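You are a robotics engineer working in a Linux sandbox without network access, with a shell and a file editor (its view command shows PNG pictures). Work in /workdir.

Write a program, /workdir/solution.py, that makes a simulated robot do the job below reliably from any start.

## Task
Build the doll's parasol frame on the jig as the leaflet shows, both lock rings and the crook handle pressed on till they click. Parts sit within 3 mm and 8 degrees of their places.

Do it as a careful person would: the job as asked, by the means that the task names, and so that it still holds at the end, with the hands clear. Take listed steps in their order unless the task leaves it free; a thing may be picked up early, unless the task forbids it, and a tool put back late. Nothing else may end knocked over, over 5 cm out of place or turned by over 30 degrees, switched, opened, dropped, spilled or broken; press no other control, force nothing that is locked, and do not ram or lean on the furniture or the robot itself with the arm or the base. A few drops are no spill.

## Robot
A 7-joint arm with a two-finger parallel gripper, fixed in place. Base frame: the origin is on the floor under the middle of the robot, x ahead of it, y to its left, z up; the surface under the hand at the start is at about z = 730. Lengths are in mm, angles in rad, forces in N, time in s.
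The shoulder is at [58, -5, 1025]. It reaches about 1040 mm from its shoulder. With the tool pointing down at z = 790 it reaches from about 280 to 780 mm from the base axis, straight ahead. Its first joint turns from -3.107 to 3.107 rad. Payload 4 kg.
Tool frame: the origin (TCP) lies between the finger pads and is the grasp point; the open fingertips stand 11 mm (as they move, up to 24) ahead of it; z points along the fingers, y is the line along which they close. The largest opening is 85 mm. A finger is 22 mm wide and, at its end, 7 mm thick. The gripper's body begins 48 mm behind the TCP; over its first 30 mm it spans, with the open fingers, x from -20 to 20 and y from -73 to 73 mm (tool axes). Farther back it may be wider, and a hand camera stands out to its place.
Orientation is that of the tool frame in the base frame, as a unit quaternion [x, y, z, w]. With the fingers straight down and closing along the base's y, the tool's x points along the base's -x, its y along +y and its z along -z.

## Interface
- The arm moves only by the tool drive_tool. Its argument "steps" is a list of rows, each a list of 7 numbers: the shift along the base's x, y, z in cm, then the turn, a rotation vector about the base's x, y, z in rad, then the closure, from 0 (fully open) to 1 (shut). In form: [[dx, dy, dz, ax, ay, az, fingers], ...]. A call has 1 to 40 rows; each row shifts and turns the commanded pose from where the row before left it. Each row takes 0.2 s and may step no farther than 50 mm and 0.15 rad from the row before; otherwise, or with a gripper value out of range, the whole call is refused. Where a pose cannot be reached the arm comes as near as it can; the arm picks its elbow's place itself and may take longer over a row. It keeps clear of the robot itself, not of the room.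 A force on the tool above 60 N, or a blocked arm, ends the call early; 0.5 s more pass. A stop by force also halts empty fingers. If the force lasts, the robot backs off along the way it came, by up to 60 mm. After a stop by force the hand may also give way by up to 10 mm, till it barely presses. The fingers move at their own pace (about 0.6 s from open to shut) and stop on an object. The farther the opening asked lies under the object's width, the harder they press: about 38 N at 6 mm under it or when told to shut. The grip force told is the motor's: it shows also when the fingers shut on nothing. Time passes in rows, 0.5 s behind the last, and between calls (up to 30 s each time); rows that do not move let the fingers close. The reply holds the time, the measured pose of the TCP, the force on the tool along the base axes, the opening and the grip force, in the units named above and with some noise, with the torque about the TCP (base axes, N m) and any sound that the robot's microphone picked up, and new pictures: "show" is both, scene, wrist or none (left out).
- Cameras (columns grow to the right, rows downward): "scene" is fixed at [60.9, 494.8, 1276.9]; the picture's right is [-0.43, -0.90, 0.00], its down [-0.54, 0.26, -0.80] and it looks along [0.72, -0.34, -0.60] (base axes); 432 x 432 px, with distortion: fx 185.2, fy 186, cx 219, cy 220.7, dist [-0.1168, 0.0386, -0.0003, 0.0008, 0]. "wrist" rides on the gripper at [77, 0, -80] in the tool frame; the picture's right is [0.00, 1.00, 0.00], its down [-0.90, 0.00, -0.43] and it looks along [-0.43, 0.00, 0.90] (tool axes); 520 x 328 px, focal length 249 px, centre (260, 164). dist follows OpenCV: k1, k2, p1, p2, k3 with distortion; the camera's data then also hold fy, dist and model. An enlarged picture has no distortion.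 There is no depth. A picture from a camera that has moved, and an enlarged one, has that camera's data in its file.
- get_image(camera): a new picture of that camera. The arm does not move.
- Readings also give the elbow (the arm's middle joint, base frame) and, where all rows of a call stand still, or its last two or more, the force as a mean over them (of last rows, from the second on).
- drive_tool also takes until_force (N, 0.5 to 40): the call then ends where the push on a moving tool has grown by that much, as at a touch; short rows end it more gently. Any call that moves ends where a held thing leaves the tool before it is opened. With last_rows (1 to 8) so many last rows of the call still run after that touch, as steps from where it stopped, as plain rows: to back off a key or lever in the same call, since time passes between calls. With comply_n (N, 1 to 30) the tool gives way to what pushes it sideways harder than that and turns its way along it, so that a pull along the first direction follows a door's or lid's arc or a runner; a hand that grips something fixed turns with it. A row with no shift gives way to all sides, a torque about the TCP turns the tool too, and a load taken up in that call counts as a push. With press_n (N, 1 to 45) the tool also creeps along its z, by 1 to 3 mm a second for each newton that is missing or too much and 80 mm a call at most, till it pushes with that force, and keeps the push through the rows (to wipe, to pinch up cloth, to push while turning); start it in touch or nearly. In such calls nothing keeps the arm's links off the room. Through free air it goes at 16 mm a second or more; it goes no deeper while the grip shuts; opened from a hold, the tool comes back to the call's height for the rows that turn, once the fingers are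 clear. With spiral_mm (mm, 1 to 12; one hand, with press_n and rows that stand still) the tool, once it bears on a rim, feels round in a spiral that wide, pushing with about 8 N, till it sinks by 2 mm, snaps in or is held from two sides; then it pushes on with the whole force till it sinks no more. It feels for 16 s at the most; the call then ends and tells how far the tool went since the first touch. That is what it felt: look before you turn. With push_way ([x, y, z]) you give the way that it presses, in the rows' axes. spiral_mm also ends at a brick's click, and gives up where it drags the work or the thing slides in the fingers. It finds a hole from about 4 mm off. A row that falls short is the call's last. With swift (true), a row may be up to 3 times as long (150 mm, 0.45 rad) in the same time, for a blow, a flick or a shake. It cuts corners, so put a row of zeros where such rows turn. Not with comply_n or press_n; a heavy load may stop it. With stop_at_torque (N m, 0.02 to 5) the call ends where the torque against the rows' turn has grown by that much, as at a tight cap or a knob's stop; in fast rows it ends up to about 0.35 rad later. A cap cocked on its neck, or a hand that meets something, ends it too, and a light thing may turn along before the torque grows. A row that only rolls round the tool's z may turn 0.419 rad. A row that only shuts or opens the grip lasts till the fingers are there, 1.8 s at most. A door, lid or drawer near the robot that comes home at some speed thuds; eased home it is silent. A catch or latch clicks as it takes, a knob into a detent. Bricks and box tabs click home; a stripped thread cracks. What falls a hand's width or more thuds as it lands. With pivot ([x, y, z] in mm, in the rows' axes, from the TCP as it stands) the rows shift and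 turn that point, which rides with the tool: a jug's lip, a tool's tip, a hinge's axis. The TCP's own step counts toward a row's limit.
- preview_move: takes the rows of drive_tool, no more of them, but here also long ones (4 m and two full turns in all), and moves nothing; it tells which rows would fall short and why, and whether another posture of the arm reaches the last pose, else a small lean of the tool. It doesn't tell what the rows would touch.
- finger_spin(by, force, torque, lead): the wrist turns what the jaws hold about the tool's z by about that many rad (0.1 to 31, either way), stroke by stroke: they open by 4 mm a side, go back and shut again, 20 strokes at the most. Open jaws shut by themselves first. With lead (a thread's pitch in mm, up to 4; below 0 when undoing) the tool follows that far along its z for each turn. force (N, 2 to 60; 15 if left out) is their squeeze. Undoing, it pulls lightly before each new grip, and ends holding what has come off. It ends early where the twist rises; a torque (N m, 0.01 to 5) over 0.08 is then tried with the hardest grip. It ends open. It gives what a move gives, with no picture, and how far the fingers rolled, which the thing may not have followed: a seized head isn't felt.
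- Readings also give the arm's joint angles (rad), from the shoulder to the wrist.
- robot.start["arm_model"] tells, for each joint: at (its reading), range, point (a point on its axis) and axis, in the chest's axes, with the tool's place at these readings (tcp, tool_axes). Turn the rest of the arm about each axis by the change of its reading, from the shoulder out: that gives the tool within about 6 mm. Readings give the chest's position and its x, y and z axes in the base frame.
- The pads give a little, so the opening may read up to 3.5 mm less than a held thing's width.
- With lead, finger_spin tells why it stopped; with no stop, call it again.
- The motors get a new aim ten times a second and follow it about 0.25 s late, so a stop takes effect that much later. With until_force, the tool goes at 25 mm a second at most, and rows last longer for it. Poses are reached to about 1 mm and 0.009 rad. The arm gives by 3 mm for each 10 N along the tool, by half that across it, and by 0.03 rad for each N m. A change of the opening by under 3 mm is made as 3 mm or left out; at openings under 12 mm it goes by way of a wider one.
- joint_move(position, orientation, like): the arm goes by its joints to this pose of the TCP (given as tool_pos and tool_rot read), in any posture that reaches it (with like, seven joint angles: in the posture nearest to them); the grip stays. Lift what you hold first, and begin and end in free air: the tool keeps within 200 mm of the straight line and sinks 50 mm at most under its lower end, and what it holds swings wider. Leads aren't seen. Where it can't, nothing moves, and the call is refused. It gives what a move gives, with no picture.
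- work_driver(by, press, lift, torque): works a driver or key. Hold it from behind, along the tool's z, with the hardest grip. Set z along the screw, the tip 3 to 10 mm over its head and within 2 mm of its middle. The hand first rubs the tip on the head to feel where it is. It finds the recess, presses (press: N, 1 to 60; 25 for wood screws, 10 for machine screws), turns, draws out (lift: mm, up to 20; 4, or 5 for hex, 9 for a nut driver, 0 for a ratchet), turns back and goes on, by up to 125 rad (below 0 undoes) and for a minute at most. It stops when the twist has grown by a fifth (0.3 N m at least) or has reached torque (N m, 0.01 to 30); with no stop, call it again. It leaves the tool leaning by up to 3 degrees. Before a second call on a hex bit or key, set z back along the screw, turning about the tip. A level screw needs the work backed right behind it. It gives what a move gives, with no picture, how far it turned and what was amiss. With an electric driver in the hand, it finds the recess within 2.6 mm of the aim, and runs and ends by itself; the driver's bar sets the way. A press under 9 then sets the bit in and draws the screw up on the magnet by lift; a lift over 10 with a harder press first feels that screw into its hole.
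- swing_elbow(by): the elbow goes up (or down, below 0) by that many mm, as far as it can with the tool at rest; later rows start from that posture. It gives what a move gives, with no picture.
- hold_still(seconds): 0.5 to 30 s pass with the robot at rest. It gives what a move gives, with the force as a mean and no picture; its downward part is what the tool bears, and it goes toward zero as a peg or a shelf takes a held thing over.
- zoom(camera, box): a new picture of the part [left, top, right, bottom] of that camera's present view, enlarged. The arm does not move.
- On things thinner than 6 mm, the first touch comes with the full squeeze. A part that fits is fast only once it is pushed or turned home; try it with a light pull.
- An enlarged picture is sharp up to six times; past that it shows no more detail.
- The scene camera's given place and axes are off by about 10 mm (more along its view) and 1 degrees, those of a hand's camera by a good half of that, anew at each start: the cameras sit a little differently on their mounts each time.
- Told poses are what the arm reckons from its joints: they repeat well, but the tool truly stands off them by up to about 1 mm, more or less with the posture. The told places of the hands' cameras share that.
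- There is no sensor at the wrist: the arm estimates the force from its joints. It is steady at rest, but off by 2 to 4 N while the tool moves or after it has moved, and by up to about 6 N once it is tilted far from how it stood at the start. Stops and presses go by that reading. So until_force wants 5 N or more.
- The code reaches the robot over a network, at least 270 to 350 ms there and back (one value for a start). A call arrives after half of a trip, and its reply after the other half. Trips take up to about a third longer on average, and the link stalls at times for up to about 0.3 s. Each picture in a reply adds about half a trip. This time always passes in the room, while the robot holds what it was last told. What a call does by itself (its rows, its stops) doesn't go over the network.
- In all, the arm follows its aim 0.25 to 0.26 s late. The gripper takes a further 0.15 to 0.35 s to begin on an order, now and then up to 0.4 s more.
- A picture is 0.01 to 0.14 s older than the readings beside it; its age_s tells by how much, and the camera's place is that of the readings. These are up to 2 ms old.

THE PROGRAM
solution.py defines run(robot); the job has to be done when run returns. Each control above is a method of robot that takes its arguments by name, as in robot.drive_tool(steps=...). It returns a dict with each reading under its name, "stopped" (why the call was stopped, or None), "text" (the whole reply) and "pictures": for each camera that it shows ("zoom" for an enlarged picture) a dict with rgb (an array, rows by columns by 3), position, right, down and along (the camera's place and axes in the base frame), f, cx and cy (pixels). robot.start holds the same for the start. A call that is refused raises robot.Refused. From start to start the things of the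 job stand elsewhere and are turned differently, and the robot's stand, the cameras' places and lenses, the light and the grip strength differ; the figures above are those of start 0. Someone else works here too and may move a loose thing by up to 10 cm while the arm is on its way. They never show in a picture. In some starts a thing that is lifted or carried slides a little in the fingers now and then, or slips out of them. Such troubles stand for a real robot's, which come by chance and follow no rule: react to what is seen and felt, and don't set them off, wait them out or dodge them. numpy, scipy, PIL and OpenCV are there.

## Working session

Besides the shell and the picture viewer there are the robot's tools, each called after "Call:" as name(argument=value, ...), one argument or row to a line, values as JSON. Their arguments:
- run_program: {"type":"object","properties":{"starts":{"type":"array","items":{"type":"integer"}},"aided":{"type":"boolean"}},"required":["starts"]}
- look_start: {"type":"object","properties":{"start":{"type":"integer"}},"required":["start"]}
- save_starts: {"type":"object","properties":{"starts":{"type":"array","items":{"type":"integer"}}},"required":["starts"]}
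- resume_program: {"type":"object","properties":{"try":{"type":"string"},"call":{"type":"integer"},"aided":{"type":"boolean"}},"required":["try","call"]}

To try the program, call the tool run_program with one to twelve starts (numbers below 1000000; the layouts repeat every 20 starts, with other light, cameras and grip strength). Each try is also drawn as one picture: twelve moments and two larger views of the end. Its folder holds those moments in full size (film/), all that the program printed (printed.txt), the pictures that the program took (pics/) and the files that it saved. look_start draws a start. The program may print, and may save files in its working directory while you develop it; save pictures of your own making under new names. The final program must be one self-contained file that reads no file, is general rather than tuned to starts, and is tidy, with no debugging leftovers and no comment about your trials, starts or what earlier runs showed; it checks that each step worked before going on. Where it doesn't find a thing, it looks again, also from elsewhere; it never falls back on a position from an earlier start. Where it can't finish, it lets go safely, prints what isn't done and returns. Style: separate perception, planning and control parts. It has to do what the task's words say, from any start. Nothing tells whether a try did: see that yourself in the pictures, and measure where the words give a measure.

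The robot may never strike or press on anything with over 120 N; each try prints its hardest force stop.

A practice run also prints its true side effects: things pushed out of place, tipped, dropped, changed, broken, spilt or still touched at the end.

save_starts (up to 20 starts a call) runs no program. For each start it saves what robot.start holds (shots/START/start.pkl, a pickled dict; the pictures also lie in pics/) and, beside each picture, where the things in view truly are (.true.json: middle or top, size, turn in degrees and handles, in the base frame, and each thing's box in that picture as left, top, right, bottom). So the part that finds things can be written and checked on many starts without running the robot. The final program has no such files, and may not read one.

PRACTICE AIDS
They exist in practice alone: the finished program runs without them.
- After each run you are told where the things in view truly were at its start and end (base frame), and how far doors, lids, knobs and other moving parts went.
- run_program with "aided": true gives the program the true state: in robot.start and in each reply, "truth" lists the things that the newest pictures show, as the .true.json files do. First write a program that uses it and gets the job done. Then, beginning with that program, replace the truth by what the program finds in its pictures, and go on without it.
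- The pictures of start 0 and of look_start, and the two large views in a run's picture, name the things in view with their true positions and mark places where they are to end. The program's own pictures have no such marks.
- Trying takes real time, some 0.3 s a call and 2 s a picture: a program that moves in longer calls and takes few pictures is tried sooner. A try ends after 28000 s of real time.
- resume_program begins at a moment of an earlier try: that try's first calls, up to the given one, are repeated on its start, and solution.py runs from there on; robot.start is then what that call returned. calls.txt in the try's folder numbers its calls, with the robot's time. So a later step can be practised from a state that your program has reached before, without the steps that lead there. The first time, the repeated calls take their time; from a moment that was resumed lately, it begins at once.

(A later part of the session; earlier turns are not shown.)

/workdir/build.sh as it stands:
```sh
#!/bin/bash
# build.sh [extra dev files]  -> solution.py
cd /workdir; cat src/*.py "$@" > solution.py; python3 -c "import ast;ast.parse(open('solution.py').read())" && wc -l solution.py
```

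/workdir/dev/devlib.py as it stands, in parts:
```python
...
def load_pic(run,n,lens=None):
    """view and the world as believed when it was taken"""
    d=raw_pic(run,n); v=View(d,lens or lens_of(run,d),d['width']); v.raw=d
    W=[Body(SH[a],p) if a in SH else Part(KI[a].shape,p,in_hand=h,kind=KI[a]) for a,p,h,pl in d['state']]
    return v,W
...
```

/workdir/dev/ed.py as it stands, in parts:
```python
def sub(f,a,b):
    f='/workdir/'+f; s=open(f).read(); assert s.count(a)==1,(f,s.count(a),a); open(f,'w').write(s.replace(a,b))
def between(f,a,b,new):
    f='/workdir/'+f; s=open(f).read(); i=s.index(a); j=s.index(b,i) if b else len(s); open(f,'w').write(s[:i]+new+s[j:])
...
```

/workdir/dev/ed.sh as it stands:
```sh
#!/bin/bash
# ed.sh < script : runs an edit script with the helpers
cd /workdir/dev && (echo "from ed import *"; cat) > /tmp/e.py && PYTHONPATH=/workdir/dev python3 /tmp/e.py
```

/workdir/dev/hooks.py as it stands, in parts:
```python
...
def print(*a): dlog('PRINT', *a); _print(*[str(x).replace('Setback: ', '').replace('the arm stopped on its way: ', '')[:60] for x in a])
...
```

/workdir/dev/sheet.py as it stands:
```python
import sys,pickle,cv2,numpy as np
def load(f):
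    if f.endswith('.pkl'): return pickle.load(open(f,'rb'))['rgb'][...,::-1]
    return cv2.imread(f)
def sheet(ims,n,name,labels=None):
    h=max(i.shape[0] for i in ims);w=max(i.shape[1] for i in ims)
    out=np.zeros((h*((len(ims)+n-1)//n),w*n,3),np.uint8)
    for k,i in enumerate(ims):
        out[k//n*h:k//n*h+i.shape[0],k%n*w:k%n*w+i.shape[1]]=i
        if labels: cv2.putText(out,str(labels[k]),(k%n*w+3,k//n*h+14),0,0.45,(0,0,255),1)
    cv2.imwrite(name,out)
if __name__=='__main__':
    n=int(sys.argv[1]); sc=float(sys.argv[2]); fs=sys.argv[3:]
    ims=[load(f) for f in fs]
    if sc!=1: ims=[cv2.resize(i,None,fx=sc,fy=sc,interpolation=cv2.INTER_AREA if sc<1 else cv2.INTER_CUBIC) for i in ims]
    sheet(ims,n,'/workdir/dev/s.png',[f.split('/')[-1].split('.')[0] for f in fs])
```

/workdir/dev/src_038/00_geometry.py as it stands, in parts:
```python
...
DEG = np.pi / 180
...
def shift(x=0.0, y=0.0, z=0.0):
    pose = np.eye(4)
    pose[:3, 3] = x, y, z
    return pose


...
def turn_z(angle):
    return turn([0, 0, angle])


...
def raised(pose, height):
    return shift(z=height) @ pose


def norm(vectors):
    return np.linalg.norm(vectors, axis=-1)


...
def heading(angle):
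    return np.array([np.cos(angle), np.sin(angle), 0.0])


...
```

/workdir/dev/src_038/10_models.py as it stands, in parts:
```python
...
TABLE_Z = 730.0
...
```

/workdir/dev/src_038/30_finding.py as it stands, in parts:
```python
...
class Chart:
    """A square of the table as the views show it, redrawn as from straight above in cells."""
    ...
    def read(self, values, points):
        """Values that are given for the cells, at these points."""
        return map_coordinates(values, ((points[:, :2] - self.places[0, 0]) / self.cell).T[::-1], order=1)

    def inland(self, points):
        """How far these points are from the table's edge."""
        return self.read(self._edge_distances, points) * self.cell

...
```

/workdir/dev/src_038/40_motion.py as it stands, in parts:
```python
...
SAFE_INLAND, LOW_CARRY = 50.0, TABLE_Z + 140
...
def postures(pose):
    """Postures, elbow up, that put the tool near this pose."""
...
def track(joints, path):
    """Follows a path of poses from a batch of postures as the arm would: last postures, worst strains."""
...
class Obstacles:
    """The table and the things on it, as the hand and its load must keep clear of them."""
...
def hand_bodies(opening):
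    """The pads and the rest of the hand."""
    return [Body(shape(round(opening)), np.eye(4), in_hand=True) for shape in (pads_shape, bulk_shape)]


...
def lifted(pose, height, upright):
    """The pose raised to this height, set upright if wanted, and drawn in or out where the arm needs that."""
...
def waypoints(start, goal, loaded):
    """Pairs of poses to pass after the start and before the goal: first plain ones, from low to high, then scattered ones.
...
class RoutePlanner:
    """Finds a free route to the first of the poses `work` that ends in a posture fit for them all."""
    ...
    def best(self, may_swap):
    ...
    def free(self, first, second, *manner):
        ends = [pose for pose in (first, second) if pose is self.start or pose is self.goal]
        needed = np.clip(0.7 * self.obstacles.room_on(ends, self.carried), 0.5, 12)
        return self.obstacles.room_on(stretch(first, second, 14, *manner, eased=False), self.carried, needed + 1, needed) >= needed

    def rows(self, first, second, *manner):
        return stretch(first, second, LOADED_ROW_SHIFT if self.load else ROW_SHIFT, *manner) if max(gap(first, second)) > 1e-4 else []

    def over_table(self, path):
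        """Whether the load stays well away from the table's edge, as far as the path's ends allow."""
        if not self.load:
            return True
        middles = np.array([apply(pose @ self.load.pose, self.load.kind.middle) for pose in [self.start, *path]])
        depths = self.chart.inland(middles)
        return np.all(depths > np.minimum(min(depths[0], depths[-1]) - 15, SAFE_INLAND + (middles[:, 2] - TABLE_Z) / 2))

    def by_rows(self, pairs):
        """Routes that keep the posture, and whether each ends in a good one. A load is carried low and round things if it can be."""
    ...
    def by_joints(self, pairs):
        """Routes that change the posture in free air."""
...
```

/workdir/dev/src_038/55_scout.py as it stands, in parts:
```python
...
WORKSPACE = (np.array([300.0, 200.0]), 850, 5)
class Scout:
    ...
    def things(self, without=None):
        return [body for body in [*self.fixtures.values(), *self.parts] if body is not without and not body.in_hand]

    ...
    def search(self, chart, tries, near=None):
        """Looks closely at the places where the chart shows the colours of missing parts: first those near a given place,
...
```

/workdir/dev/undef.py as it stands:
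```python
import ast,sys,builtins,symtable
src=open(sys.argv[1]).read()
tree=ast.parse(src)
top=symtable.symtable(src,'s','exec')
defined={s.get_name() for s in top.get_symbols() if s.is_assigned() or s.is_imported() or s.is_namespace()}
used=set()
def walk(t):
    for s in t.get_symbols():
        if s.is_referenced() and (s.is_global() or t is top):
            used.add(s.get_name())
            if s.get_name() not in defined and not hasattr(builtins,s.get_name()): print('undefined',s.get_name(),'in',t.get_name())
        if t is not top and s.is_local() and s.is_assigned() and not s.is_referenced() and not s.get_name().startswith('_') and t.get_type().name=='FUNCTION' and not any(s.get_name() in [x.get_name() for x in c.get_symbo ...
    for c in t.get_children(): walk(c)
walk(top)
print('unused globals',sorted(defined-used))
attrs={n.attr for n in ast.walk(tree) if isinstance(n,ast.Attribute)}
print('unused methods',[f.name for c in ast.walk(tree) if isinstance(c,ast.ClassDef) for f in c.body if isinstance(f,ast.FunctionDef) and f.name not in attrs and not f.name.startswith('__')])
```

```bash
cd /workdir; dev/ed.sh <<'E'
between(O,"def waypoints(","def is_direct",'''def plain_ways(start, goal):
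    """The poses to pass between the start and the goal on ways that go up, across and down, from low to high."""
    lowest = max(start[2, 3], goal[2, 3])
    heights = [lowest] + [height for height in CRUISING if height > lowest + 15]
    return [(start, goal)] + [(lifted(start, height, upright), lifted(goal, height, upright))
                              for upright, height in itertools.product((False, True), heights)]


def low_ways(start, goal):
    """Ways on which a load has no long way to fall: they come at the goal from aside if need be, and only there go up."""
    direct = [way for way in plain_ways(start, goal) if way[1][2, 3] < LOW_CARRY]
    sides = [shift(*(length * heading(angle))) for length in (60, 120) for angle in np.arange(0, 360, 45) * DEG]
    sides.sort(key=lambda side: norm((side @ goal - start)[:2, 3]))
    if direct:
        return direct + [(above, side @ over) for above, over in direct[1:3] for side in sides]
    return [(lifted(start, height, False), raised(side @ goal, height - goal[2, 3]), side @ goal)
            for height in CRUISING[:2] if height > start[2, 3] - 15 for side in sides]


def scattered_ways(start, goal):
    """Ways by poses that are scattered round those of the plain ways."""
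    random = np.random.default_rng(0)

    def beside(pose, height, scatter):
        aside = shift(*random.normal(0, scatter, 2)) @ pose @ turn_z(random.normal(0, scatter / 200))
        return lifted(aside, height, random.random() < 0.5)

    heights = sorted({round(over[2, 3]) for _, over in plain_ways(start, goal)[1:]})
    return [(beside(start, height, scatter), beside(goal, height, 70)) for scatter in (0, 0, 0, 60, 60) for height in heights]


''')
sub(O,"SAFE_INLAND, LOW_CARRY = 50.0, TABLE_Z + 140\n","SAFE_INLAND, LOW_CARRY = 50.0, TABLE_Z + 140\nCRUISING = TABLE_Z + np.array([90, 130, 180, 240, 290, 340])\n")
between(O,"    def best(self","    def free(",'''    def best(self, may_swap):
        for candidates in (low_ways, plain_ways, scattered_ways)[not self.load:]:
            ways = [(above, overs) for above, *overs in candidates(self.start, self.goal)
                    if self.free(self.start, above) and all(map(self.free, overs, [*overs[1:], self.goal]))]
            fallback = None
            for route, good in self.by_rows(ways):
                if good:
                    return route
                fallback = fallback or route
            route = next(self.by_joints(ways), fallback) if may_swap else fallback
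            if route:
                return route
        return None

''')
between(O,"    def over_table(","    def over_table(",'''    def last_rows(self, overs):
        return [pose for leg in itertools.pairwise([*overs, self.goal]) for pose in self.rows(*leg)]

''')
between(O,"    def by_rows(","            if self.over_table(path):",'''    def by_rows(self, ways):
        """Routes that keep the posture, and whether each ends in a good one. A low load is carried round things."""
        for (above, overs), bow, long_way in itertools.product(ways, (0, 50, -50, 100, -100, 160, -160), (False, True)):
            if (bow and not (self.load and above[2, 3] < LOW_CARRY)) or not self.free(above, overs[0], long_way, bow):
                continue
            path = self.rows(self.start, above) + self.rows(above, overs[0], long_way, bow) + self.last_rows(overs)
''')
sub(O,'''    def by_joints(self, pairs):''','''    def by_joints(self, ways):''')
sub(O,'''        for above, over in sorted(pairs, key=lambda pair: pair[0][2, 3]):
            first, last, options = self.rows(self.start, above), self.rows(over, self.goal), postures(over)
''','''        for above, (over, *later) in sorted(ways, key=lambda way: way[0][2, 3]):
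            first, last, options = self.rows(self.start, above), self.last_rows([over, *later]), postures(over)
''')
E
sed -n '/^class RoutePlanner/,/^def way_out/p' src/40_motion.py; cat dev/ed.py
```

```text
class RoutePlanner:
    """Finds a free route to the first of the poses `work` that ends in a posture fit for them all."""

    def __init__(self, start, joints, work, obstacles, carried, chart):
        self.start, self.goal, self.work, self.joints = start, work[0], along(work, 60), np.array([joints], float)
        self.obstacles, self.carried, self.chart = obstacles, carried, chart
        self.load = next((body for body in carried if isinstance(body, Part)), None)
        self.easiest = work_strain(work)
        self.bearable = max(12.0, track(self.joints, [start])[1][0] + 2)

    def best(self, may_swap):
        for candidates in (low_ways, plain_ways, scattered_ways)[not self.load:]:
            ways = [(above, overs) for above, *overs in candidates(self.start, self.goal)
                    if self.free(self.start, above) and all(map(self.free, overs, [*overs[1:], self.goal]))]
            fallback = None
            for route, good in self.by_rows(ways):
                if good:
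                    return route
                fallback = fallback or route
            route = next(self.by_joints(ways), fallback) if may_swap else fallback
            if route:
                return route
        return None

    def free(self, first, second, *manner):
        ends = [pose for pose in (first, second) if pose is self.start or pose is self.goal]
        needed = np.clip(0.7 * self.obstacles.room_on(ends, self.carried), 0.5, 12)
        return self.obstacles.room_on(stretch(first, second, 14, *manner, eased=False), self.carried, needed + 1, needed) >= needed

    def rows(self, first, second, *manner):
        return stretch(first, second, LOADED_ROW_SHIFT if self.load else ROW_SHIFT, *manner) if max(gap(first, second)) > 1e-4 else []

    def last_rows(self, overs):
        return [pose for leg in itertools.pairwise([*overs, self.goal]) for pose in self.rows(*leg)]

    def over_table(self, path):
        """Whether the load stays well away from the table's edge, as far as the path's ends allow."""
        if not self.load:
            return True
        middles = np.array([apply(pose @ self.load.pose, self.load.kind.middle) for pose in [self.start, *path]])
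        depths = self.chart.inland(middles)
        return np.all(depths > np.minimum(min(depths[0], depths[-1]) - 15, SAFE_INLAND + (middles[:, 2] - TABLE_Z) / 2))

    def by_rows(self, ways):
        """Routes that keep the posture, and whether each ends in a good one. A low load is carried round things."""
        for (above, overs), bow, long_way in itertools.product(ways, (0, 50, -50, 100, -100, 160, -160), (False, True)):
            if (bow and not (self.load and above[2, 3] < LOW_CARRY)) or not self.free(above, overs[0], long_way, bow):
                continue
            path = self.rows(self.start, above) + self.rows(above, overs[0], long_way, bow) + self.last_rows(overs)
            if self.over_table(path):
                arrived, on_way = track(self.joints, path)
                at_work = track(arrived, self.work)[1][0] if on_way[0] < self.bearable else UNUSABLE
                if at_work < max(self.easiest + 1.2, 6):
                    yield Route(path), at_work < self.easiest + 1.2

    def by_joints(self, ways):
        """Routes that change the posture in free air."""
        for above, (over, *later) in sorted(ways, key=lambda way: way[0][2, 3]):
            first, last, options = self.rows(self.start, above), self.last_rows([over, *later]), postures(over)
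            risen, rising = track(self.joints, first)
            if rising[0] < self.bearable and len(options):
                options = track(options, [over])[0]
                costs = track(options, [over, *last, *self.work])[1] + 0.15 * np.abs(options - risen).max(1)
                sweeps = ((best, forward(np.linspace(risen[0], options[best], 40))[0]) for best in np.argsort(costs))
                for best, sweep in itertools.islice(filter(lambda option: is_direct(option[1]), sweeps), 3):
                    if costs[best] < UNUSABLE and self.obstacles.room_on(sweep, self.carried, 41, 40) >= 40:
                        yield Route(first, (over, options[best]), last)


def way_out(pose, obstacles, carried):
def sub(f,a,b):
    f='/workdir/'+f; s=open(f).read(); assert s.count(a)==1,(f,s.count(a),a); open(f,'w').write(s.replace(a,b))
def between(f,a,b,new):
    f='/workdir/'+f; s=open(f).read(); i=s.index(a); j=s.index(b,i) if b else len(s); open(f,'w').write(s[:i]+new+s[j:])
G,M,P,F,O,H,A,S,J=['src/'+n for n in ('00_geometry.py','10_models.py','20_fitting.py','30_finding.py','40_motion.py','45_handling.py','50_arm.py','55_scout.py','60_job.py')]
D='dev/hooks.py'
```

```bash
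cd /workdir; dev/ed.sh <<'E'
between(O,"    def best(self","            fallback = None",'''    def best(self, may_swap):
        ends = self.start, self.goal
        for candidates in ((low_ways(*ends) if self.load else []) + plain_ways(*ends), scattered_ways(*ends)):
            ways = [(above, overs) for above, *overs in candidates
                    if self.free(self.start, above) and all(map(self.free, overs, [*overs[1:], self.goal]))]
''')
E
cd dev; cat > routes.py <<'E'
"""re-plans recorded carries"""
from devlib import *
import re
def cases(runs):
    for r in sorted(sum([glob.glob('/workdir/runs/%s*'%a) for a in runs],[])):
        run=r.split('/')[-1]; L=open(r+'/log.txt').read().split('\n'); pics=[]; take=None
        for l in L:
            m=re.match(r'\s+pic(\d+) .* q \[(.*)\]',l)
            if m: pics.append((int(m.group(1)),np.array(m.group(2).split(),float)))
            if re.match(r'fit\d+ take (\w+) True',l): take=pics[-1]; top=0
            if 'PRINT' in l: take=None
            m=re.search(r'drive_tool\d+ up(\d+)',l)
            if m and take: top=max(top,int(m.group(1)))
            if re.match(r'fit\d+ sight',l) and take:
                if top>90: yield run,take,pics[-1],top
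                take=None
charts={}
for run,(n0,q0),(n1,q1),top in cases(sys.argv[1:]):
    v0,W0=load_pic(run,n0); v1,W1=load_pic(run,n1)
    if run not in charts: charts={run:Chart([load_pic(run,k,v0.lens)[0] for k in range(1,12)],*WORKSPACE)}; charts[run].inland(np.zeros((1,3)))
    held=[b for b in W1 if b.in_hand][0]; things=[b for b in W1 if not b.in_hand]
    start=v0.tool; goal=v1.tool; q=track(q0[None],[start])[0][0]
    work=[goal,raised(goal,-22)]
    t=time.process_time()
    R=RoutePlanner(start,q,work,Obstacles(things),hand_bodies(v1.raw['width'])+[held],charts[run]).best(True)
    P=np.array([p[:3,3] for p in [start,*R.first,*R.last]]) if R else None
    high=P[:,2]>730+150
    print(run[4:],n0,held.kind.name,'->',R and 'top %.0f rows %d high rows %d from %.0f away, swap %s'%(P[:,2].max()-730,len(P),high.sum(),norm((P[high]-goal[:3,3])[:,:2]).max(initial=0),bool(R.swap)),'cpu %.1f'%(time.process_time()-t),flush=True)
E
python3 routes.py 038_start14 038_start156
```

```text
start140 23 notch -> top 249 rows 33 high rows 13 from 120 away, swap False cpu 0.8
start140 46 lock ring -> top 290 rows 27 high rows 23 from 246 away, swap False cpu 0.3
start140 49 sleeve -> top 236 rows 27 high rows 12 from 120 away, swap False cpu 0.4
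start140 52 runner -> top 255 rows 34 high rows 13 from 120 away, swap False cpu 0.5
start140 75 lock ring -> top 290 rows 30 high rows 26 from 331 away, swap False cpu 0.4
start140 78 tip cup -> top 235 rows 31 high rows 12 from 120 away, swap False cpu 0.3
start140 81 collar -> top 241 rows 26 high rows 12 from 120 away, swap False cpu 0.3
start140 84 crook handle -> top 278 rows 30 high rows 14 from 120 away, swap False cpu 0.2
start147 23 notch -> top 249 rows 55 high rows 13 from 120 away, swap False cpu 1.2
start147 46 lock ring -> top 290 rows 28 high rows 24 from 262 away, swap False cpu 0.5
start147 49 sleeve -> top 236 rows 39 high rows 12 from 120 away, swap False cpu 0.6
start147 52 runner -> top 255 rows 38 high rows 13 from 120 away, swap False cpu 0.4
start147 75 lock ring -> top 290 rows 31 high rows 27 from 342 away, swap False cpu 0.3
start147 78 tip cup -> top 237 rows 31 high rows 12 from 120 away, swap False cpu 0.7
start147 81 collar -> top 240 rows 26 high rows 12 from 120 away, swap False cpu 0.5
start147 84 crook handle -> top 280 rows 30 high rows 14 from 120 away, swap False cpu 0.1
start148 23 notch -> top 233 rows 31 high rows 12 from 120 away, swap False cpu 1.3
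start148 46 lock ring -> top 290 rows 27 high rows 23 from 247 away, swap False cpu 0.3
start148 49 sleeve -> top 237 rows 39 high rows 12 from 120 away, swap False cpu 0.4
start148 52 runner -> top 254 rows 36 high rows 13 from 120 away, swap False cpu 0.7
start148 77 lock ring -> top 290 rows 30 high rows 26 from 332 away, swap False cpu 0.3
start148 80 tip cup -> top 233 rows 36 high rows 12 from 120 away, swap False cpu 0.4
start148 83 collar -> top 240 rows 27 high rows 12 from 120 away, swap False cpu 0.2
start148 86 crook handle -> top 279 rows 30 high rows 14 from 120 away, swap False cpu 0.1
start156 23 notch -> top 232 rows 29 high rows 12 from 120 away, swap False cpu 0.3
start156 68 lock ring -> top 290 rows 28 high rows 24 from 248 away, swap False cpu 0.3
start156 71 sleeve -> top 237 rows 27 high rows 12 from 120 away, swap False cpu 0.3
start156 74 runner -> top 255 rows 31 high rows 13 from 120 away, swap False cpu 0.2
start156 120 lock ring -> top 290 rows 30 high rows 26 from 331 away, swap False cpu 0.3
start156 123 tip cup -> top 233 rows 29 high rows 12 from 120 away, swap False cpu 0.2
start156 126 collar -> top 240 rows 26 high rows 12 from 120 away, swap False cpu 0.3
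start156 129 crook handle -> top 278 rows 30 high rows 14 from 120 away, swap False cpu 0.1
```

```bash
cd /workdir; dev/ed.sh <<'E'
sub(O,"raised(side @ goal, height - goal[2, 3]), side @ goal)","raised(side @ goal, height - goal[2, 3]), raised(side @ goal, 10))")
E
cd dev; python3 routes.py 038_start140 038_start152 037_start13 | grep -v "high rows 1[0-9] from 120 away, swap False"
```

```text
start130 26 rib -> top 130 rows 27 high rows 0 from 0 away, swap False cpu 1.4
start130 43 rib -> top 130 rows 35 high rows 0 from 0 away, swap False cpu 2.2
start130 57 stretcher -> top 112 rows 39 high rows 0 from 0 away, swap False cpu 1.0
start132 23 notch -> top 259 rows 33 high rows 10 from 60 away, swap False cpu 0.5
start132 27 rib -> top 130 rows 27 high rows 0 from 0 away, swap False cpu 2.3
start132 30 rib -> top 84 rows 20 high rows 0 from 0 away, swap False cpu 1.2
start132 44 rib -> top 130 rows 32 high rows 0 from 0 away, swap False cpu 2.5
start132 49 lock ring -> top 241 rows 26 high rows 10 from 60 away, swap False cpu 0.4
start133 33 rib -> top 130 rows 26 high rows 0 from 0 away, swap False cpu 1.1
start133 63 stretcher -> top 107 rows 25 high rows 0 from 0 away, swap False cpu 0.6
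start134 42 rib -> top 90 rows 29 high rows 0 from 0 away, swap False cpu 0.3
start134 57 stretcher -> top 111 rows 30 high rows 0 from 0 away, swap False cpu 0.9
start136 23 notch -> top 259 rows 25 high rows 10 from 60 away, swap False cpu 0.4
start136 26 rib -> top 130 rows 27 high rows 0 from 0 away, swap False cpu 1.5
start136 29 rib -> top 83 rows 17 high rows 0 from 0 away, swap False cpu 0.3
start136 45 rib -> top 130 rows 30 high rows 0 from 0 away, swap False cpu 2.1
start138 23 notch -> top 259 rows 25 high rows 10 from 60 away, swap False cpu 0.3
start138 26 rib -> top 130 rows 27 high rows 0 from 0 away, swap False cpu 1.5
start138 29 rib -> top 84 rows 21 high rows 0 from 0 away, swap False cpu 0.8
start138 43 rib -> top 130 rows 32 high rows 0 from 0 away, swap False cpu 1.9
start138 57 stretcher -> top 111 rows 26 high rows 0 from 0 away, swap False cpu 0.6
start139 26 rib -> top 130 rows 26 high rows 0 from 0 away, swap False cpu 1.1
start139 43 rib -> top 130 rows 39 high rows 0 from 0 away, swap False cpu 1.8
start139 57 stretcher -> top 111 rows 30 high rows 0 from 0 away, swap False cpu 1.0
```

```bash
cd /workdir; ./build.sh dev/hooks.py; python3 dev/undef.py solution.py | grep -v "unused local"
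```

```text
2847 solution.py
unused globals ['run']
unused methods []
```

Call:
run_program(
  starts=[161,163,165,169,174,177,162],
  aided=true,
)

```text
start 161: the program ran to its end; ended at 880 s after 363 calls; force stops 0; side effects: none; picture: runs/039_start161/film.png
truly, at the start (base frame, mm): short black notch middle [504.0, 154.0, 754.0], turned -61.0 degrees; yellow stop sleeve middle [603.0, 286.0, 753.0], turned -48.0 degrees; tall green runner middle [685.0, 149.0, 752.0], turned -98.0 degrees; gold tip cup middle [799.0, 213.0, 736.0], turned -89.0 degrees; long bamboo rib middle [148.0, 751.0, 760.0], turned 45.0 degrees; red stretcher middle [50.0, 652.0, 755.0], turned 45.0 degrees; long bamboo rib middle [172.0, 727.0, 760.0], turned 45.0 degrees; red stretcher middle [74.0, 628.0, 755.0], turned 45.0 degrees; long bamboo rib middle [196.0, 703.0, 760.0], turned 45.0 degrees; red stretcher middle [99.0, 605.0, 755.0], turned 45.0 degrees; long bamboo rib middle [220.0, 680.0, 760.0], turned 45.0 degrees; red stretcher middle [123.0, 581.0, 755.0], turned 45.0 degrees; long bamboo rib middle [244.0, 656.0, 760.0], turned 45.0 degrees; red stretcher middle [147.0, 557.0, 755.0], turned 45.0 degrees; long bamboo rib middle [269.0, 632.0, 760.0], turned 45.0 degrees; red stretcher middle [171.0, 533.0, 755.0], turned 45.0 degrees
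truly, at the end (base frame, mm): short black notch middle [412.0, 440.0, 776.0], turned -45.0 degrees; tall green runner middle [412.0, 440.0, 832.0], turned -44.0 degrees; gold tip cup middle [412.0, 440.0, 896.0], turned -71.0 degrees; red collar middle [412.0, 440.0, 908.0], turned -44.0 degrees; long bamboo rib middle [389.0, 354.0, 778.0], turned -105.0 degrees; red stretcher middle [399.0, 391.0, 801.0], turned -104.0 degrees; long bamboo rib middle [325.0, 416.0, 778.0], turned -165.0 degrees; red stretcher middle [364.0, 426.0, 801.0], turned -165.0 degrees; long bamboo rib middle [348.0, 503.0, 778.0], turned 135.0 degrees; red stretcher middle [375.0, 475.0, 801.0], turned 135.0 degrees; long bamboo rib middle [434.0, 525.0, 778.0], turned 75.0 degrees; red stretcher middle [424.0, 489.0, 801.0], turned 74.0 degrees; long bamboo rib middle [498.0, 463.0, 778.0], turned 15.0 degrees; red stretcher middle [460.0, 454.0, 801.0], turned 14.0 degrees; long bamboo rib middle [474.0, 377.0, 778.0], turned -45.0 degrees; white lock ring middle [412.0, 440.0, 783.0], turned -16.0 degrees
The frame is built.

start 163: the program ran to its end; ended at 943 s after 384 calls; force stops 0; side effects: none; picture: runs/039_start163/film.png
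truly, at the start (base frame, mm): short black notch middle [477.0, 194.0, 754.0], turned 41.0 degrees; yellow stop sleeve middle [569.0, 325.0, 753.0], turned -45.0 degrees; tall green runner middle [588.0, 104.0, 752.0], turned 78.0 degrees; gold tip cup middle [660.0, 180.0, 736.0], turned -20.0 degrees; red collar middle [619.0, 374.0, 751.0], turned -45.0 degrees; long bamboo rib middle [118.0, 793.0, 760.0], turned 55.0 degrees; red stretcher middle [39.0, 679.0, 755.0], turned 55.0 degrees; long bamboo rib middle [146.0, 773.0, 760.0], turned 55.0 degrees; red stretcher middle [67.0, 659.0, 755.0], turned 55.0 degrees; long bamboo rib middle [174.0, 754.0, 760.0], turned 55.0 degrees; red stretcher middle [95.0, 640.0, 755.0], turned 55.0 degrees; long bamboo rib middle [202.0, 734.0, 760.0], turned 55.0 degrees; red stretcher middle [123.0, 621.0, 755.0], turned 55.0 degrees; long bamboo rib middle [230.0, 715.0, 760.0], turned 55.0 degrees; red stretcher middle [151.0, 601.0, 755.0], turned 55.0 degrees; long bamboo rib middle [258.0, 695.0, 760.0], turned 55.0 degrees
truly, at the end (base frame, mm): short black notch middle [376.0, 475.0, 776.0], turned 75.0 degrees; tall green runner middle [376.0, 476.0, 832.0], turned 135.0 degrees; gold tip cup middle [377.0, 476.0, 896.0], turned 162.0 degrees; red collar middle [377.0, 476.0, 908.0], turned -30.0 degrees; long bamboo rib middle [354.0, 390.0, 778.0], turned -105.0 degrees; red stretcher middle [363.0, 427.0, 801.0], turned -105.0 degrees; long bamboo rib middle [291.0, 453.0, 778.0], turned -165.0 degrees; red stretcher middle [328.0, 462.0, 801.0], turned -165.0 degrees; long bamboo rib middle [315.0, 538.0, 778.0], turned 135.0 degrees; red stretcher middle [341.0, 512.0, 801.0], turned 135.0 degrees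; long bamboo rib middle [400.0, 560.0, 778.0], turned 75.0 degrees; red stretcher middle [390.0, 524.0, 801.0], turned 75.0 degrees; long bamboo rib middle [461.0, 499.0, 778.0], turned 15.0 degrees; red stretcher middle [425.0, 489.0, 801.0], turned 15.0 degrees; long bamboo rib middle [439.0, 414.0, 778.0], turned -45.0 degrees; red stretcher middle [413.0, 441.0, 801.0], turned -45.0 degrees
stopped in row 6: the held thing left the tool; the commande
The frame is built.

start 165: the program ran to its end; ended at 1126 s after 457 calls; force stops 0; side effects: none; picture: runs/039_start165/film.png
truly, at the start (base frame, mm): short black notch middle [457.0, -82.0, 754.0], turned -89.0 degrees; yellow stop sleeve middle [597.0, -80.0, 753.0], turned -89.0 degrees; tall green runner middle [394.0, -216.0, 752.0], turned 57.0 degrees; gold tip cup middle [624.0, -271.0, 736.0], turned 33.0 degrees; red collar middle [667.0, -79.0, 751.0], turned -89.0 degrees; long bamboo rib middle [573.0, 589.0, 760.0], turned 13.0 degrees; red stretcher middle [437.0, 558.0, 755.0], turned 13.0 degrees; long bamboo rib middle [580.0, 556.0, 760.0], turned 13.0 degrees; red stretcher middle [445.0, 525.0, 755.0], turned 13.0 degrees; long bamboo rib middle [588.0, 523.0, 760.0], turned 13.0 degrees; red stretcher middle [453.0, 491.0, 755.0], turned 13.0 degrees; long bamboo rib middle [596.0, 490.0, 760.0], turned 13.0 degrees; red stretcher middle [461.0, 458.0, 755.0], turned 13.0 degrees; long bamboo rib middle [603.0, 457.0, 760.0], turned 13.0 degrees; red stretcher middle [468.0, 425.0, 755.0], turned 13.0 degrees; long bamboo rib middle [611.0, 424.0, 760.0], turned 13.0 degrees
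truly, at the end (base frame, mm): short black notch middle [552.0, 170.0, 776.0], turned -90.0 degrees; tall green runner middle [552.0, 170.0, 832.0], turned 150.0 degrees; gold tip cup middle [552.0, 170.0, 896.0], turned 70.0 degrees; red collar middle [552.0, 170.0, 908.0], turned -59.0 degrees; long bamboo rib middle [476.0, 126.0, 778.0], turned -150.0 degrees; red stretcher middle [508.0, 144.0, 801.0], turned -150.0 degrees; long bamboo rib middle [475.0, 215.0, 778.0], turned 150.0 degrees; red stretcher middle [508.0, 195.0, 801.0], turned 150.0 degrees; long bamboo rib middle [552.0, 258.0, 778.0], turned 90.0 degrees; red stretcher middle [552.0, 221.0, 801.0], turned 91.0 degrees; long bamboo rib middle [629.0, 214.0, 778.0], turned 30.0 degrees; red stretcher middle [596.0, 196.0, 801.0], turned 30.0 degrees; long bamboo rib middle [629.0, 125.0, 778.0], turned -30.0 degrees; red stretcher middle [596.0, 145.0, 801.0], turned -30.0 degrees; long bamboo rib middle [552.0, 81.0, 778.0], turned -90.0 degrees; white lock ring middle [552.0, 170.0, 783.0], turned -75.0 degrees
stopped in row 8: the held thing left the tool; the commande
stopped in row 8: the held thing left the tool; the commande
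stopped in row 8: the held thing left the tool; the commande
stopped in row 6: the held thing left the tool; the commande
The frame is built.

start 169: the program ran to its end; ended at 828 s after 357 calls; force stops 0; side effects: none; picture: runs/039_start169/film.png
truly, at the start (base frame, mm): short black notch middle [442.0, -73.0, 754.0], turned -90.0 degrees; yellow stop sleeve middle [582.0, -73.0, 753.0], turned -90.0 degrees; tall green runner middle [442.0, -236.0, 752.0], turned 33.0 degrees; gold tip cup middle [373.0, -148.0, 736.0], turned 105.0 degrees; red collar middle [652.0, -73.0, 751.0], turned -90.0 degrees; long bamboo rib middle [598.0, 589.0, 760.0], turned 3.0 degrees; red stretcher middle [459.0, 583.0, 755.0], turned 3.0 degrees; long bamboo rib middle [600.0, 555.0, 760.0], turned 3.0 degrees; red stretcher middle [461.0, 549.0, 755.0], turned 3.0 degrees; long bamboo rib middle [601.0, 521.0, 760.0], turned 3.0 degrees; red stretcher middle [462.0, 515.0, 755.0], turned 3.0 degrees; long bamboo rib middle [603.0, 487.0, 760.0], turned 3.0 degrees; red stretcher middle [464.0, 481.0, 755.0], turned 3.0 degrees; long bamboo rib middle [604.0, 453.0, 760.0], turned 3.0 degrees; red stretcher middle [466.0, 447.0, 755.0], turned 3.0 degrees; long bamboo rib middle [606.0, 419.0, 760.0], turned 3.0 degrees
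truly, at the end (base frame, mm): short black notch middle [552.0, 170.0, 776.0], turned -30.0 degrees; tall green runner middle [552.0, 170.0, 832.0], turned 91.0 degrees; gold tip cup middle [552.0, 170.0, 896.0], turned 128.0 degrees; red collar middle [552.0, 170.0, 908.0], turned -59.0 degrees; long bamboo rib middle [475.0, 126.0, 778.0], turned -150.0 degrees; red stretcher middle [508.0, 146.0, 801.0], turned -150.0 degrees; long bamboo rib middle [476.0, 214.0, 778.0], turned 150.0 degrees; red stretcher middle [508.0, 195.0, 801.0], turned 150.0 degrees; long bamboo rib middle [552.0, 258.0, 778.0], turned 90.0 degrees; red stretcher middle [553.0, 221.0, 801.0], turned 90.0 degrees; long bamboo rib middle [629.0, 215.0, 778.0], turned 30.0 degrees; red stretcher middle [595.0, 196.0, 801.0], turned 30.0 degrees; long bamboo rib middle [629.0, 126.0, 778.0], turned -30.0 degrees; red stretcher middle [596.0, 145.0, 801.0], turned -30.0 degrees; long bamboo rib middle [552.0, 81.0, 778.0], turned -90.0 degrees; red stretcher middle [553.0, 120.0, 801.0], turned -90.0 degrees
The frame is built.

start 174: the program ran to its end; ended at 1028 s after 466 calls; force stops 0; side effects: none; picture: runs/039_start174/film.png
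truly, at the start (base frame, mm): short black notch middle [461.0, -241.0, 742.0], turned 30.0 degrees; yellow stop sleeve middle [532.0, -73.0, 753.0], turned -90.0 degrees; tall green runner middle [596.0, -242.0, 752.0], turned 163.0 degrees; gold tip cup middle [367.0, -176.0, 748.0], turned -142.0 degrees; red collar middle [602.0, -73.0, 751.0], turned -90.0 degrees; long bamboo rib middle [559.0, 596.0, 760.0], turned 9.0 degrees; red stretcher middle [422.0, 573.0, 755.0], turned 9.0 degrees; long bamboo rib middle [565.0, 563.0, 760.0], turned 9.0 degrees; red stretcher middle [428.0, 540.0, 755.0], turned 9.0 degrees; long bamboo rib middle [570.0, 529.0, 760.0], turned 9.0 degrees; red stretcher middle [433.0, 506.0, 755.0], turned 9.0 degrees; long bamboo rib middle [576.0, 495.0, 760.0], turned 9.0 degrees; red stretcher middle [439.0, 473.0, 755.0], turned 9.0 degrees; long bamboo rib middle [581.0, 462.0, 760.0], turned 9.0 degrees; red stretcher middle [445.0, 439.0, 755.0], turned 9.0 degrees; long bamboo rib middle [587.0, 428.0, 760.0], turned 9.0 degrees
truly, at the end (base frame, mm): short black notch middle [502.0, 170.0, 776.0], turned 91.0 degrees; tall green runner middle [502.0, 170.0, 832.0], turned -150.0 degrees; gold tip cup middle [502.0, 170.0, 896.0], turned 59.0 degrees; red collar middle [502.0, 170.0, 908.0], turned -45.0 degrees; long bamboo rib middle [426.0, 126.0, 778.0], turned -150.0 degrees; red stretcher middle [458.0, 145.0, 801.0], turned -150.0 degrees; long bamboo rib middle [426.0, 215.0, 778.0], turned 150.0 degrees; red stretcher middle [459.0, 195.0, 801.0], turned 150.0 degrees; long bamboo rib middle [502.0, 257.0, 778.0], turned 90.0 degrees; red stretcher middle [502.0, 220.0, 801.0], turned 90.0 degrees; long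 bamboo rib middle [578.0, 215.0, 778.0], turned 30.0 degrees; red stretcher middle [546.0, 196.0, 801.0], turned 30.0 degrees; long bamboo rib middle [579.0, 126.0, 778.0], turned -30.0 degrees; red stretcher middle [546.0, 145.0, 801.0], turned -30.0 degrees; long bamboo rib middle [502.0, 81.0, 778.0], turned -90.0 degrees; red stretcher middle [502.0, 120.0, 801.0], turned -90.0 degrees
The frame is built.

start 177: the program ran to its end; ended at 1147 s after 530 calls; force stops 0; side effects: none; picture: runs/039_start177/film.png
truly, at the start (base frame, mm): short black notch middle [609.0, 128.0, 742.0], turned -138.0 degrees; yellow stop sleeve middle [534.0, 289.0, 753.0], turned -45.0 degrees; tall green runner middle [494.0, 57.0, 759.0], turned 112.0 degrees; gold tip cup middle [593.0, 271.0, 748.0], turned 122.0 degrees; red collar middle [583.0, 339.0, 751.0], turned -45.0 degrees; long bamboo rib middle [89.0, 760.0, 760.0], turned 35.0 degrees; red stretcher middle [-24.0, 680.0, 755.0], turned 35.0 degrees; long bamboo rib middle [108.0, 733.0, 760.0], turned 35.0 degrees; red stretcher middle [-5.0, 652.0, 755.0], turned 35.0 degrees; long bamboo rib middle [128.0, 705.0, 760.0], turned 35.0 degrees; red stretcher middle [15.0, 625.0, 755.0], turned 35.0 degrees; long bamboo rib middle [148.0, 677.0, 760.0], turned 35.0 degrees; red stretcher middle [35.0, 597.0, 755.0], turned 35.0 degrees; long bamboo rib middle [167.0, 649.0, 760.0], turned 35.0 degrees; red stretcher middle [54.0, 569.0, 755.0], turned 35.0 degrees; long bamboo rib middle [187.0, 622.0, 760.0], turned 35.0 degrees
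truly, at the end (base frame, mm): short black notch middle [342.0, 440.0, 776.0], turned -104.0 degrees; tall green runner middle [341.0, 440.0, 832.0], turned 135.0 degrees; gold tip cup middle [342.0, 440.0, 896.0], turned -178.0 degrees; red collar middle [341.0, 441.0, 908.0], turned -29.0 degrees; long bamboo rib middle [319.0, 355.0, 778.0], turned -105.0 degrees; red stretcher middle [329.0, 391.0, 801.0], turned -105.0 degrees; long bamboo rib middle [256.0, 418.0, 778.0], turned -165.0 degrees; red stretcher middle [292.0, 428.0, 801.0], turned -165.0 degrees; long bamboo rib middle [278.0, 503.0, 778.0], turned 135.0 degrees; red stretcher middle [306.0, 476.0, 801.0], turned 135.0 degrees; long bamboo rib middle [365.0, 527.0, 778.0], turned 75.0 degrees; red stretcher middle [354.0, 489.0, 801.0], turned 75.0 degrees; long bamboo rib middle [427.0, 464.0, 778.0], turned 15.0 degrees; red stretcher middle [390.0, 453.0, 801.0], turned 15.0 degrees; long bamboo rib middle [405.0, 378.0, 778.0], turned -45.0 degrees; white lock ring middle [342.0, 440.0, 783.0], turned -30.0 degrees
The frame is built.

start 162: the program ran to its end; ended at 916 s after 398 calls; force stops 0; side effects: none; picture: runs/039_start162/film.png
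truly, at the start (base frame, mm): short black notch middle [369.0, -107.0, 748.0], turned 100.0 degrees; tall green runner middle [434.0, -202.0, 764.0], turned -154.0 degrees; gold tip cup middle [737.0, -212.0, 736.0], turned 20.0 degrees; red collar middle [643.0, -74.0, 751.0], turned -86.0 degrees; long bamboo rib middle [626.0, 576.0, 760.0], turned -1.0 degrees; red stretcher middle [487.0, 577.0, 755.0], turned -1.0 degrees; long bamboo rib middle [625.0, 542.0, 760.0], turned -1.0 degrees; red stretcher middle [487.0, 543.0, 755.0], turned -1.0 degrees; long bamboo rib middle [625.0, 508.0, 760.0], turned -1.0 degrees; red stretcher middle [486.0, 509.0, 755.0], turned -1.0 degrees; long bamboo rib middle [624.0, 474.0, 760.0], turned -1.0 degrees; red stretcher middle [486.0, 475.0, 755.0], turned -1.0 degrees; long bamboo rib middle [624.0, 440.0, 760.0], turned -1.0 degrees; red stretcher middle [485.0, 441.0, 755.0], turned -1.0 degrees; long bamboo rib middle [624.0, 406.0, 760.0], turned -1.0 degrees; red stretcher middle [485.0, 407.0, 755.0], turned -1.0 degrees
truly, at the end (base frame, mm): short black notch middle [552.0, 170.0, 776.0], turned 31.0 degrees; tall green runner middle [552.0, 170.0, 832.0], turned -90.0 degrees; gold tip cup middle [553.0, 170.0, 896.0], turned 36.0 degrees; red collar middle [552.0, 170.0, 908.0], turned -44.0 degrees; long bamboo rib middle [477.0, 126.0, 778.0], turned -150.0 degrees; red stretcher middle [509.0, 144.0, 801.0], turned -150.0 degrees; long bamboo rib middle [475.0, 215.0, 778.0], turned 150.0 degrees; red stretcher middle [508.0, 195.0, 801.0], turned 150.0 degrees; long bamboo rib middle [552.0, 258.0, 778.0], turned 90.0 degrees; red stretcher middle [552.0, 220.0, 801.0], turned 90.0 degrees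; long bamboo rib middle [627.0, 214.0, 778.0], turned 30.0 degrees; red stretcher middle [596.0, 196.0, 801.0], turned 30.0 degrees; long bamboo rib middle [629.0, 126.0, 778.0], turned -30.0 degrees; red stretcher middle [596.0, 145.0, 801.0], turned -30.0 degrees; long bamboo rib middle [552.0, 80.0, 778.0], turned -90.0 degrees; white lock ring middle [552.0, 170.0, 783.0], turned 0.0 degrees
The frame is built.
```

```bash
cd /workdir && python3 dev/chk.py 039 2>&1 | tail -40; wc -l src/*.py; cat build.sh; cp -r src dev/src_039 2>/dev/null; ls dev | head -80
```

```text
039_start161 20/20 rib 2.1mm 0deg snaps 3 879.9 The frame is built. 
039_start162 17/20 handle 36.0mm 1deg snaps 3 915.4 The frame is built. 
039_start163 17/20 rib 1.5mm 1deg snaps 3 942.6 The frame is built. {'slip': 1}
039_start165 17/20 stretcher 1.4mm 1deg snaps 3 1126.3 The frame is built. {'slip': 4}
039_start169 17/20 stretcher 1.5mm 1deg snaps 3 828.3 The frame is built. 
039_start174 16/20 rib 2.5mm 1deg snaps 3 1027.4 The frame is built. 
039_start177 16/20 rib 2.6mm 1deg snaps 3 1146.9 The frame is built. 
   283 src/00_geometry.py
   400 src/10_models.py
   268 src/20_fitting.py
   339 src/30_finding.py
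   338 src/40_motion.py
   271 src/45_handling.py
   125 src/50_arm.py
   265 src/55_scout.py
   434 src/60_job.py
  2723 total
#!/bin/bash
# build.sh [extra dev files]  -> solution.py
cd /workdir; cat src/*.py "$@" > solution.py; python3 -c "import ast;ast.parse(open('solution.py').read())" && wc -l solution.py
a.pkl
b.pkl
base.py
batch.sh
c1.py
c2.py
c3.py
c4.py
carry.py
case.py
cases
chk.py
colours.py
devlib.py
dims.py
drops.py
e1.py
ed.py
ed.sh
ev.sh
explore.py
f1.py
f2.py
f3.py
f4.py
f5.py
f6.py
fake.py
hand.py
hooks.py
jigtrack.py
lg.sh
look.py
m1.py
m10.py
m11.py
m12.py
m13.py
m14.py
m15.py
m16.py
m2.py
m3.py
m4.py
m5.py
m6.py
m7.py
m8.py
m9.py
margins.py
mount10.pkl
moved.py
offs.py
overview.py
overview.txt
p1.py
p2.py
p2a.txt
p2b.txt
p3.py
phys.py
presses.py
r1.py
resume.py
rods10.pkl
routes.py
run10.py
s.png
s1.png
s2.png
scenes.png
searches.pkl
searches.py
sheet.py
show.py
slides.py
slips.py
spot_eval.py
src_019
src_022
```

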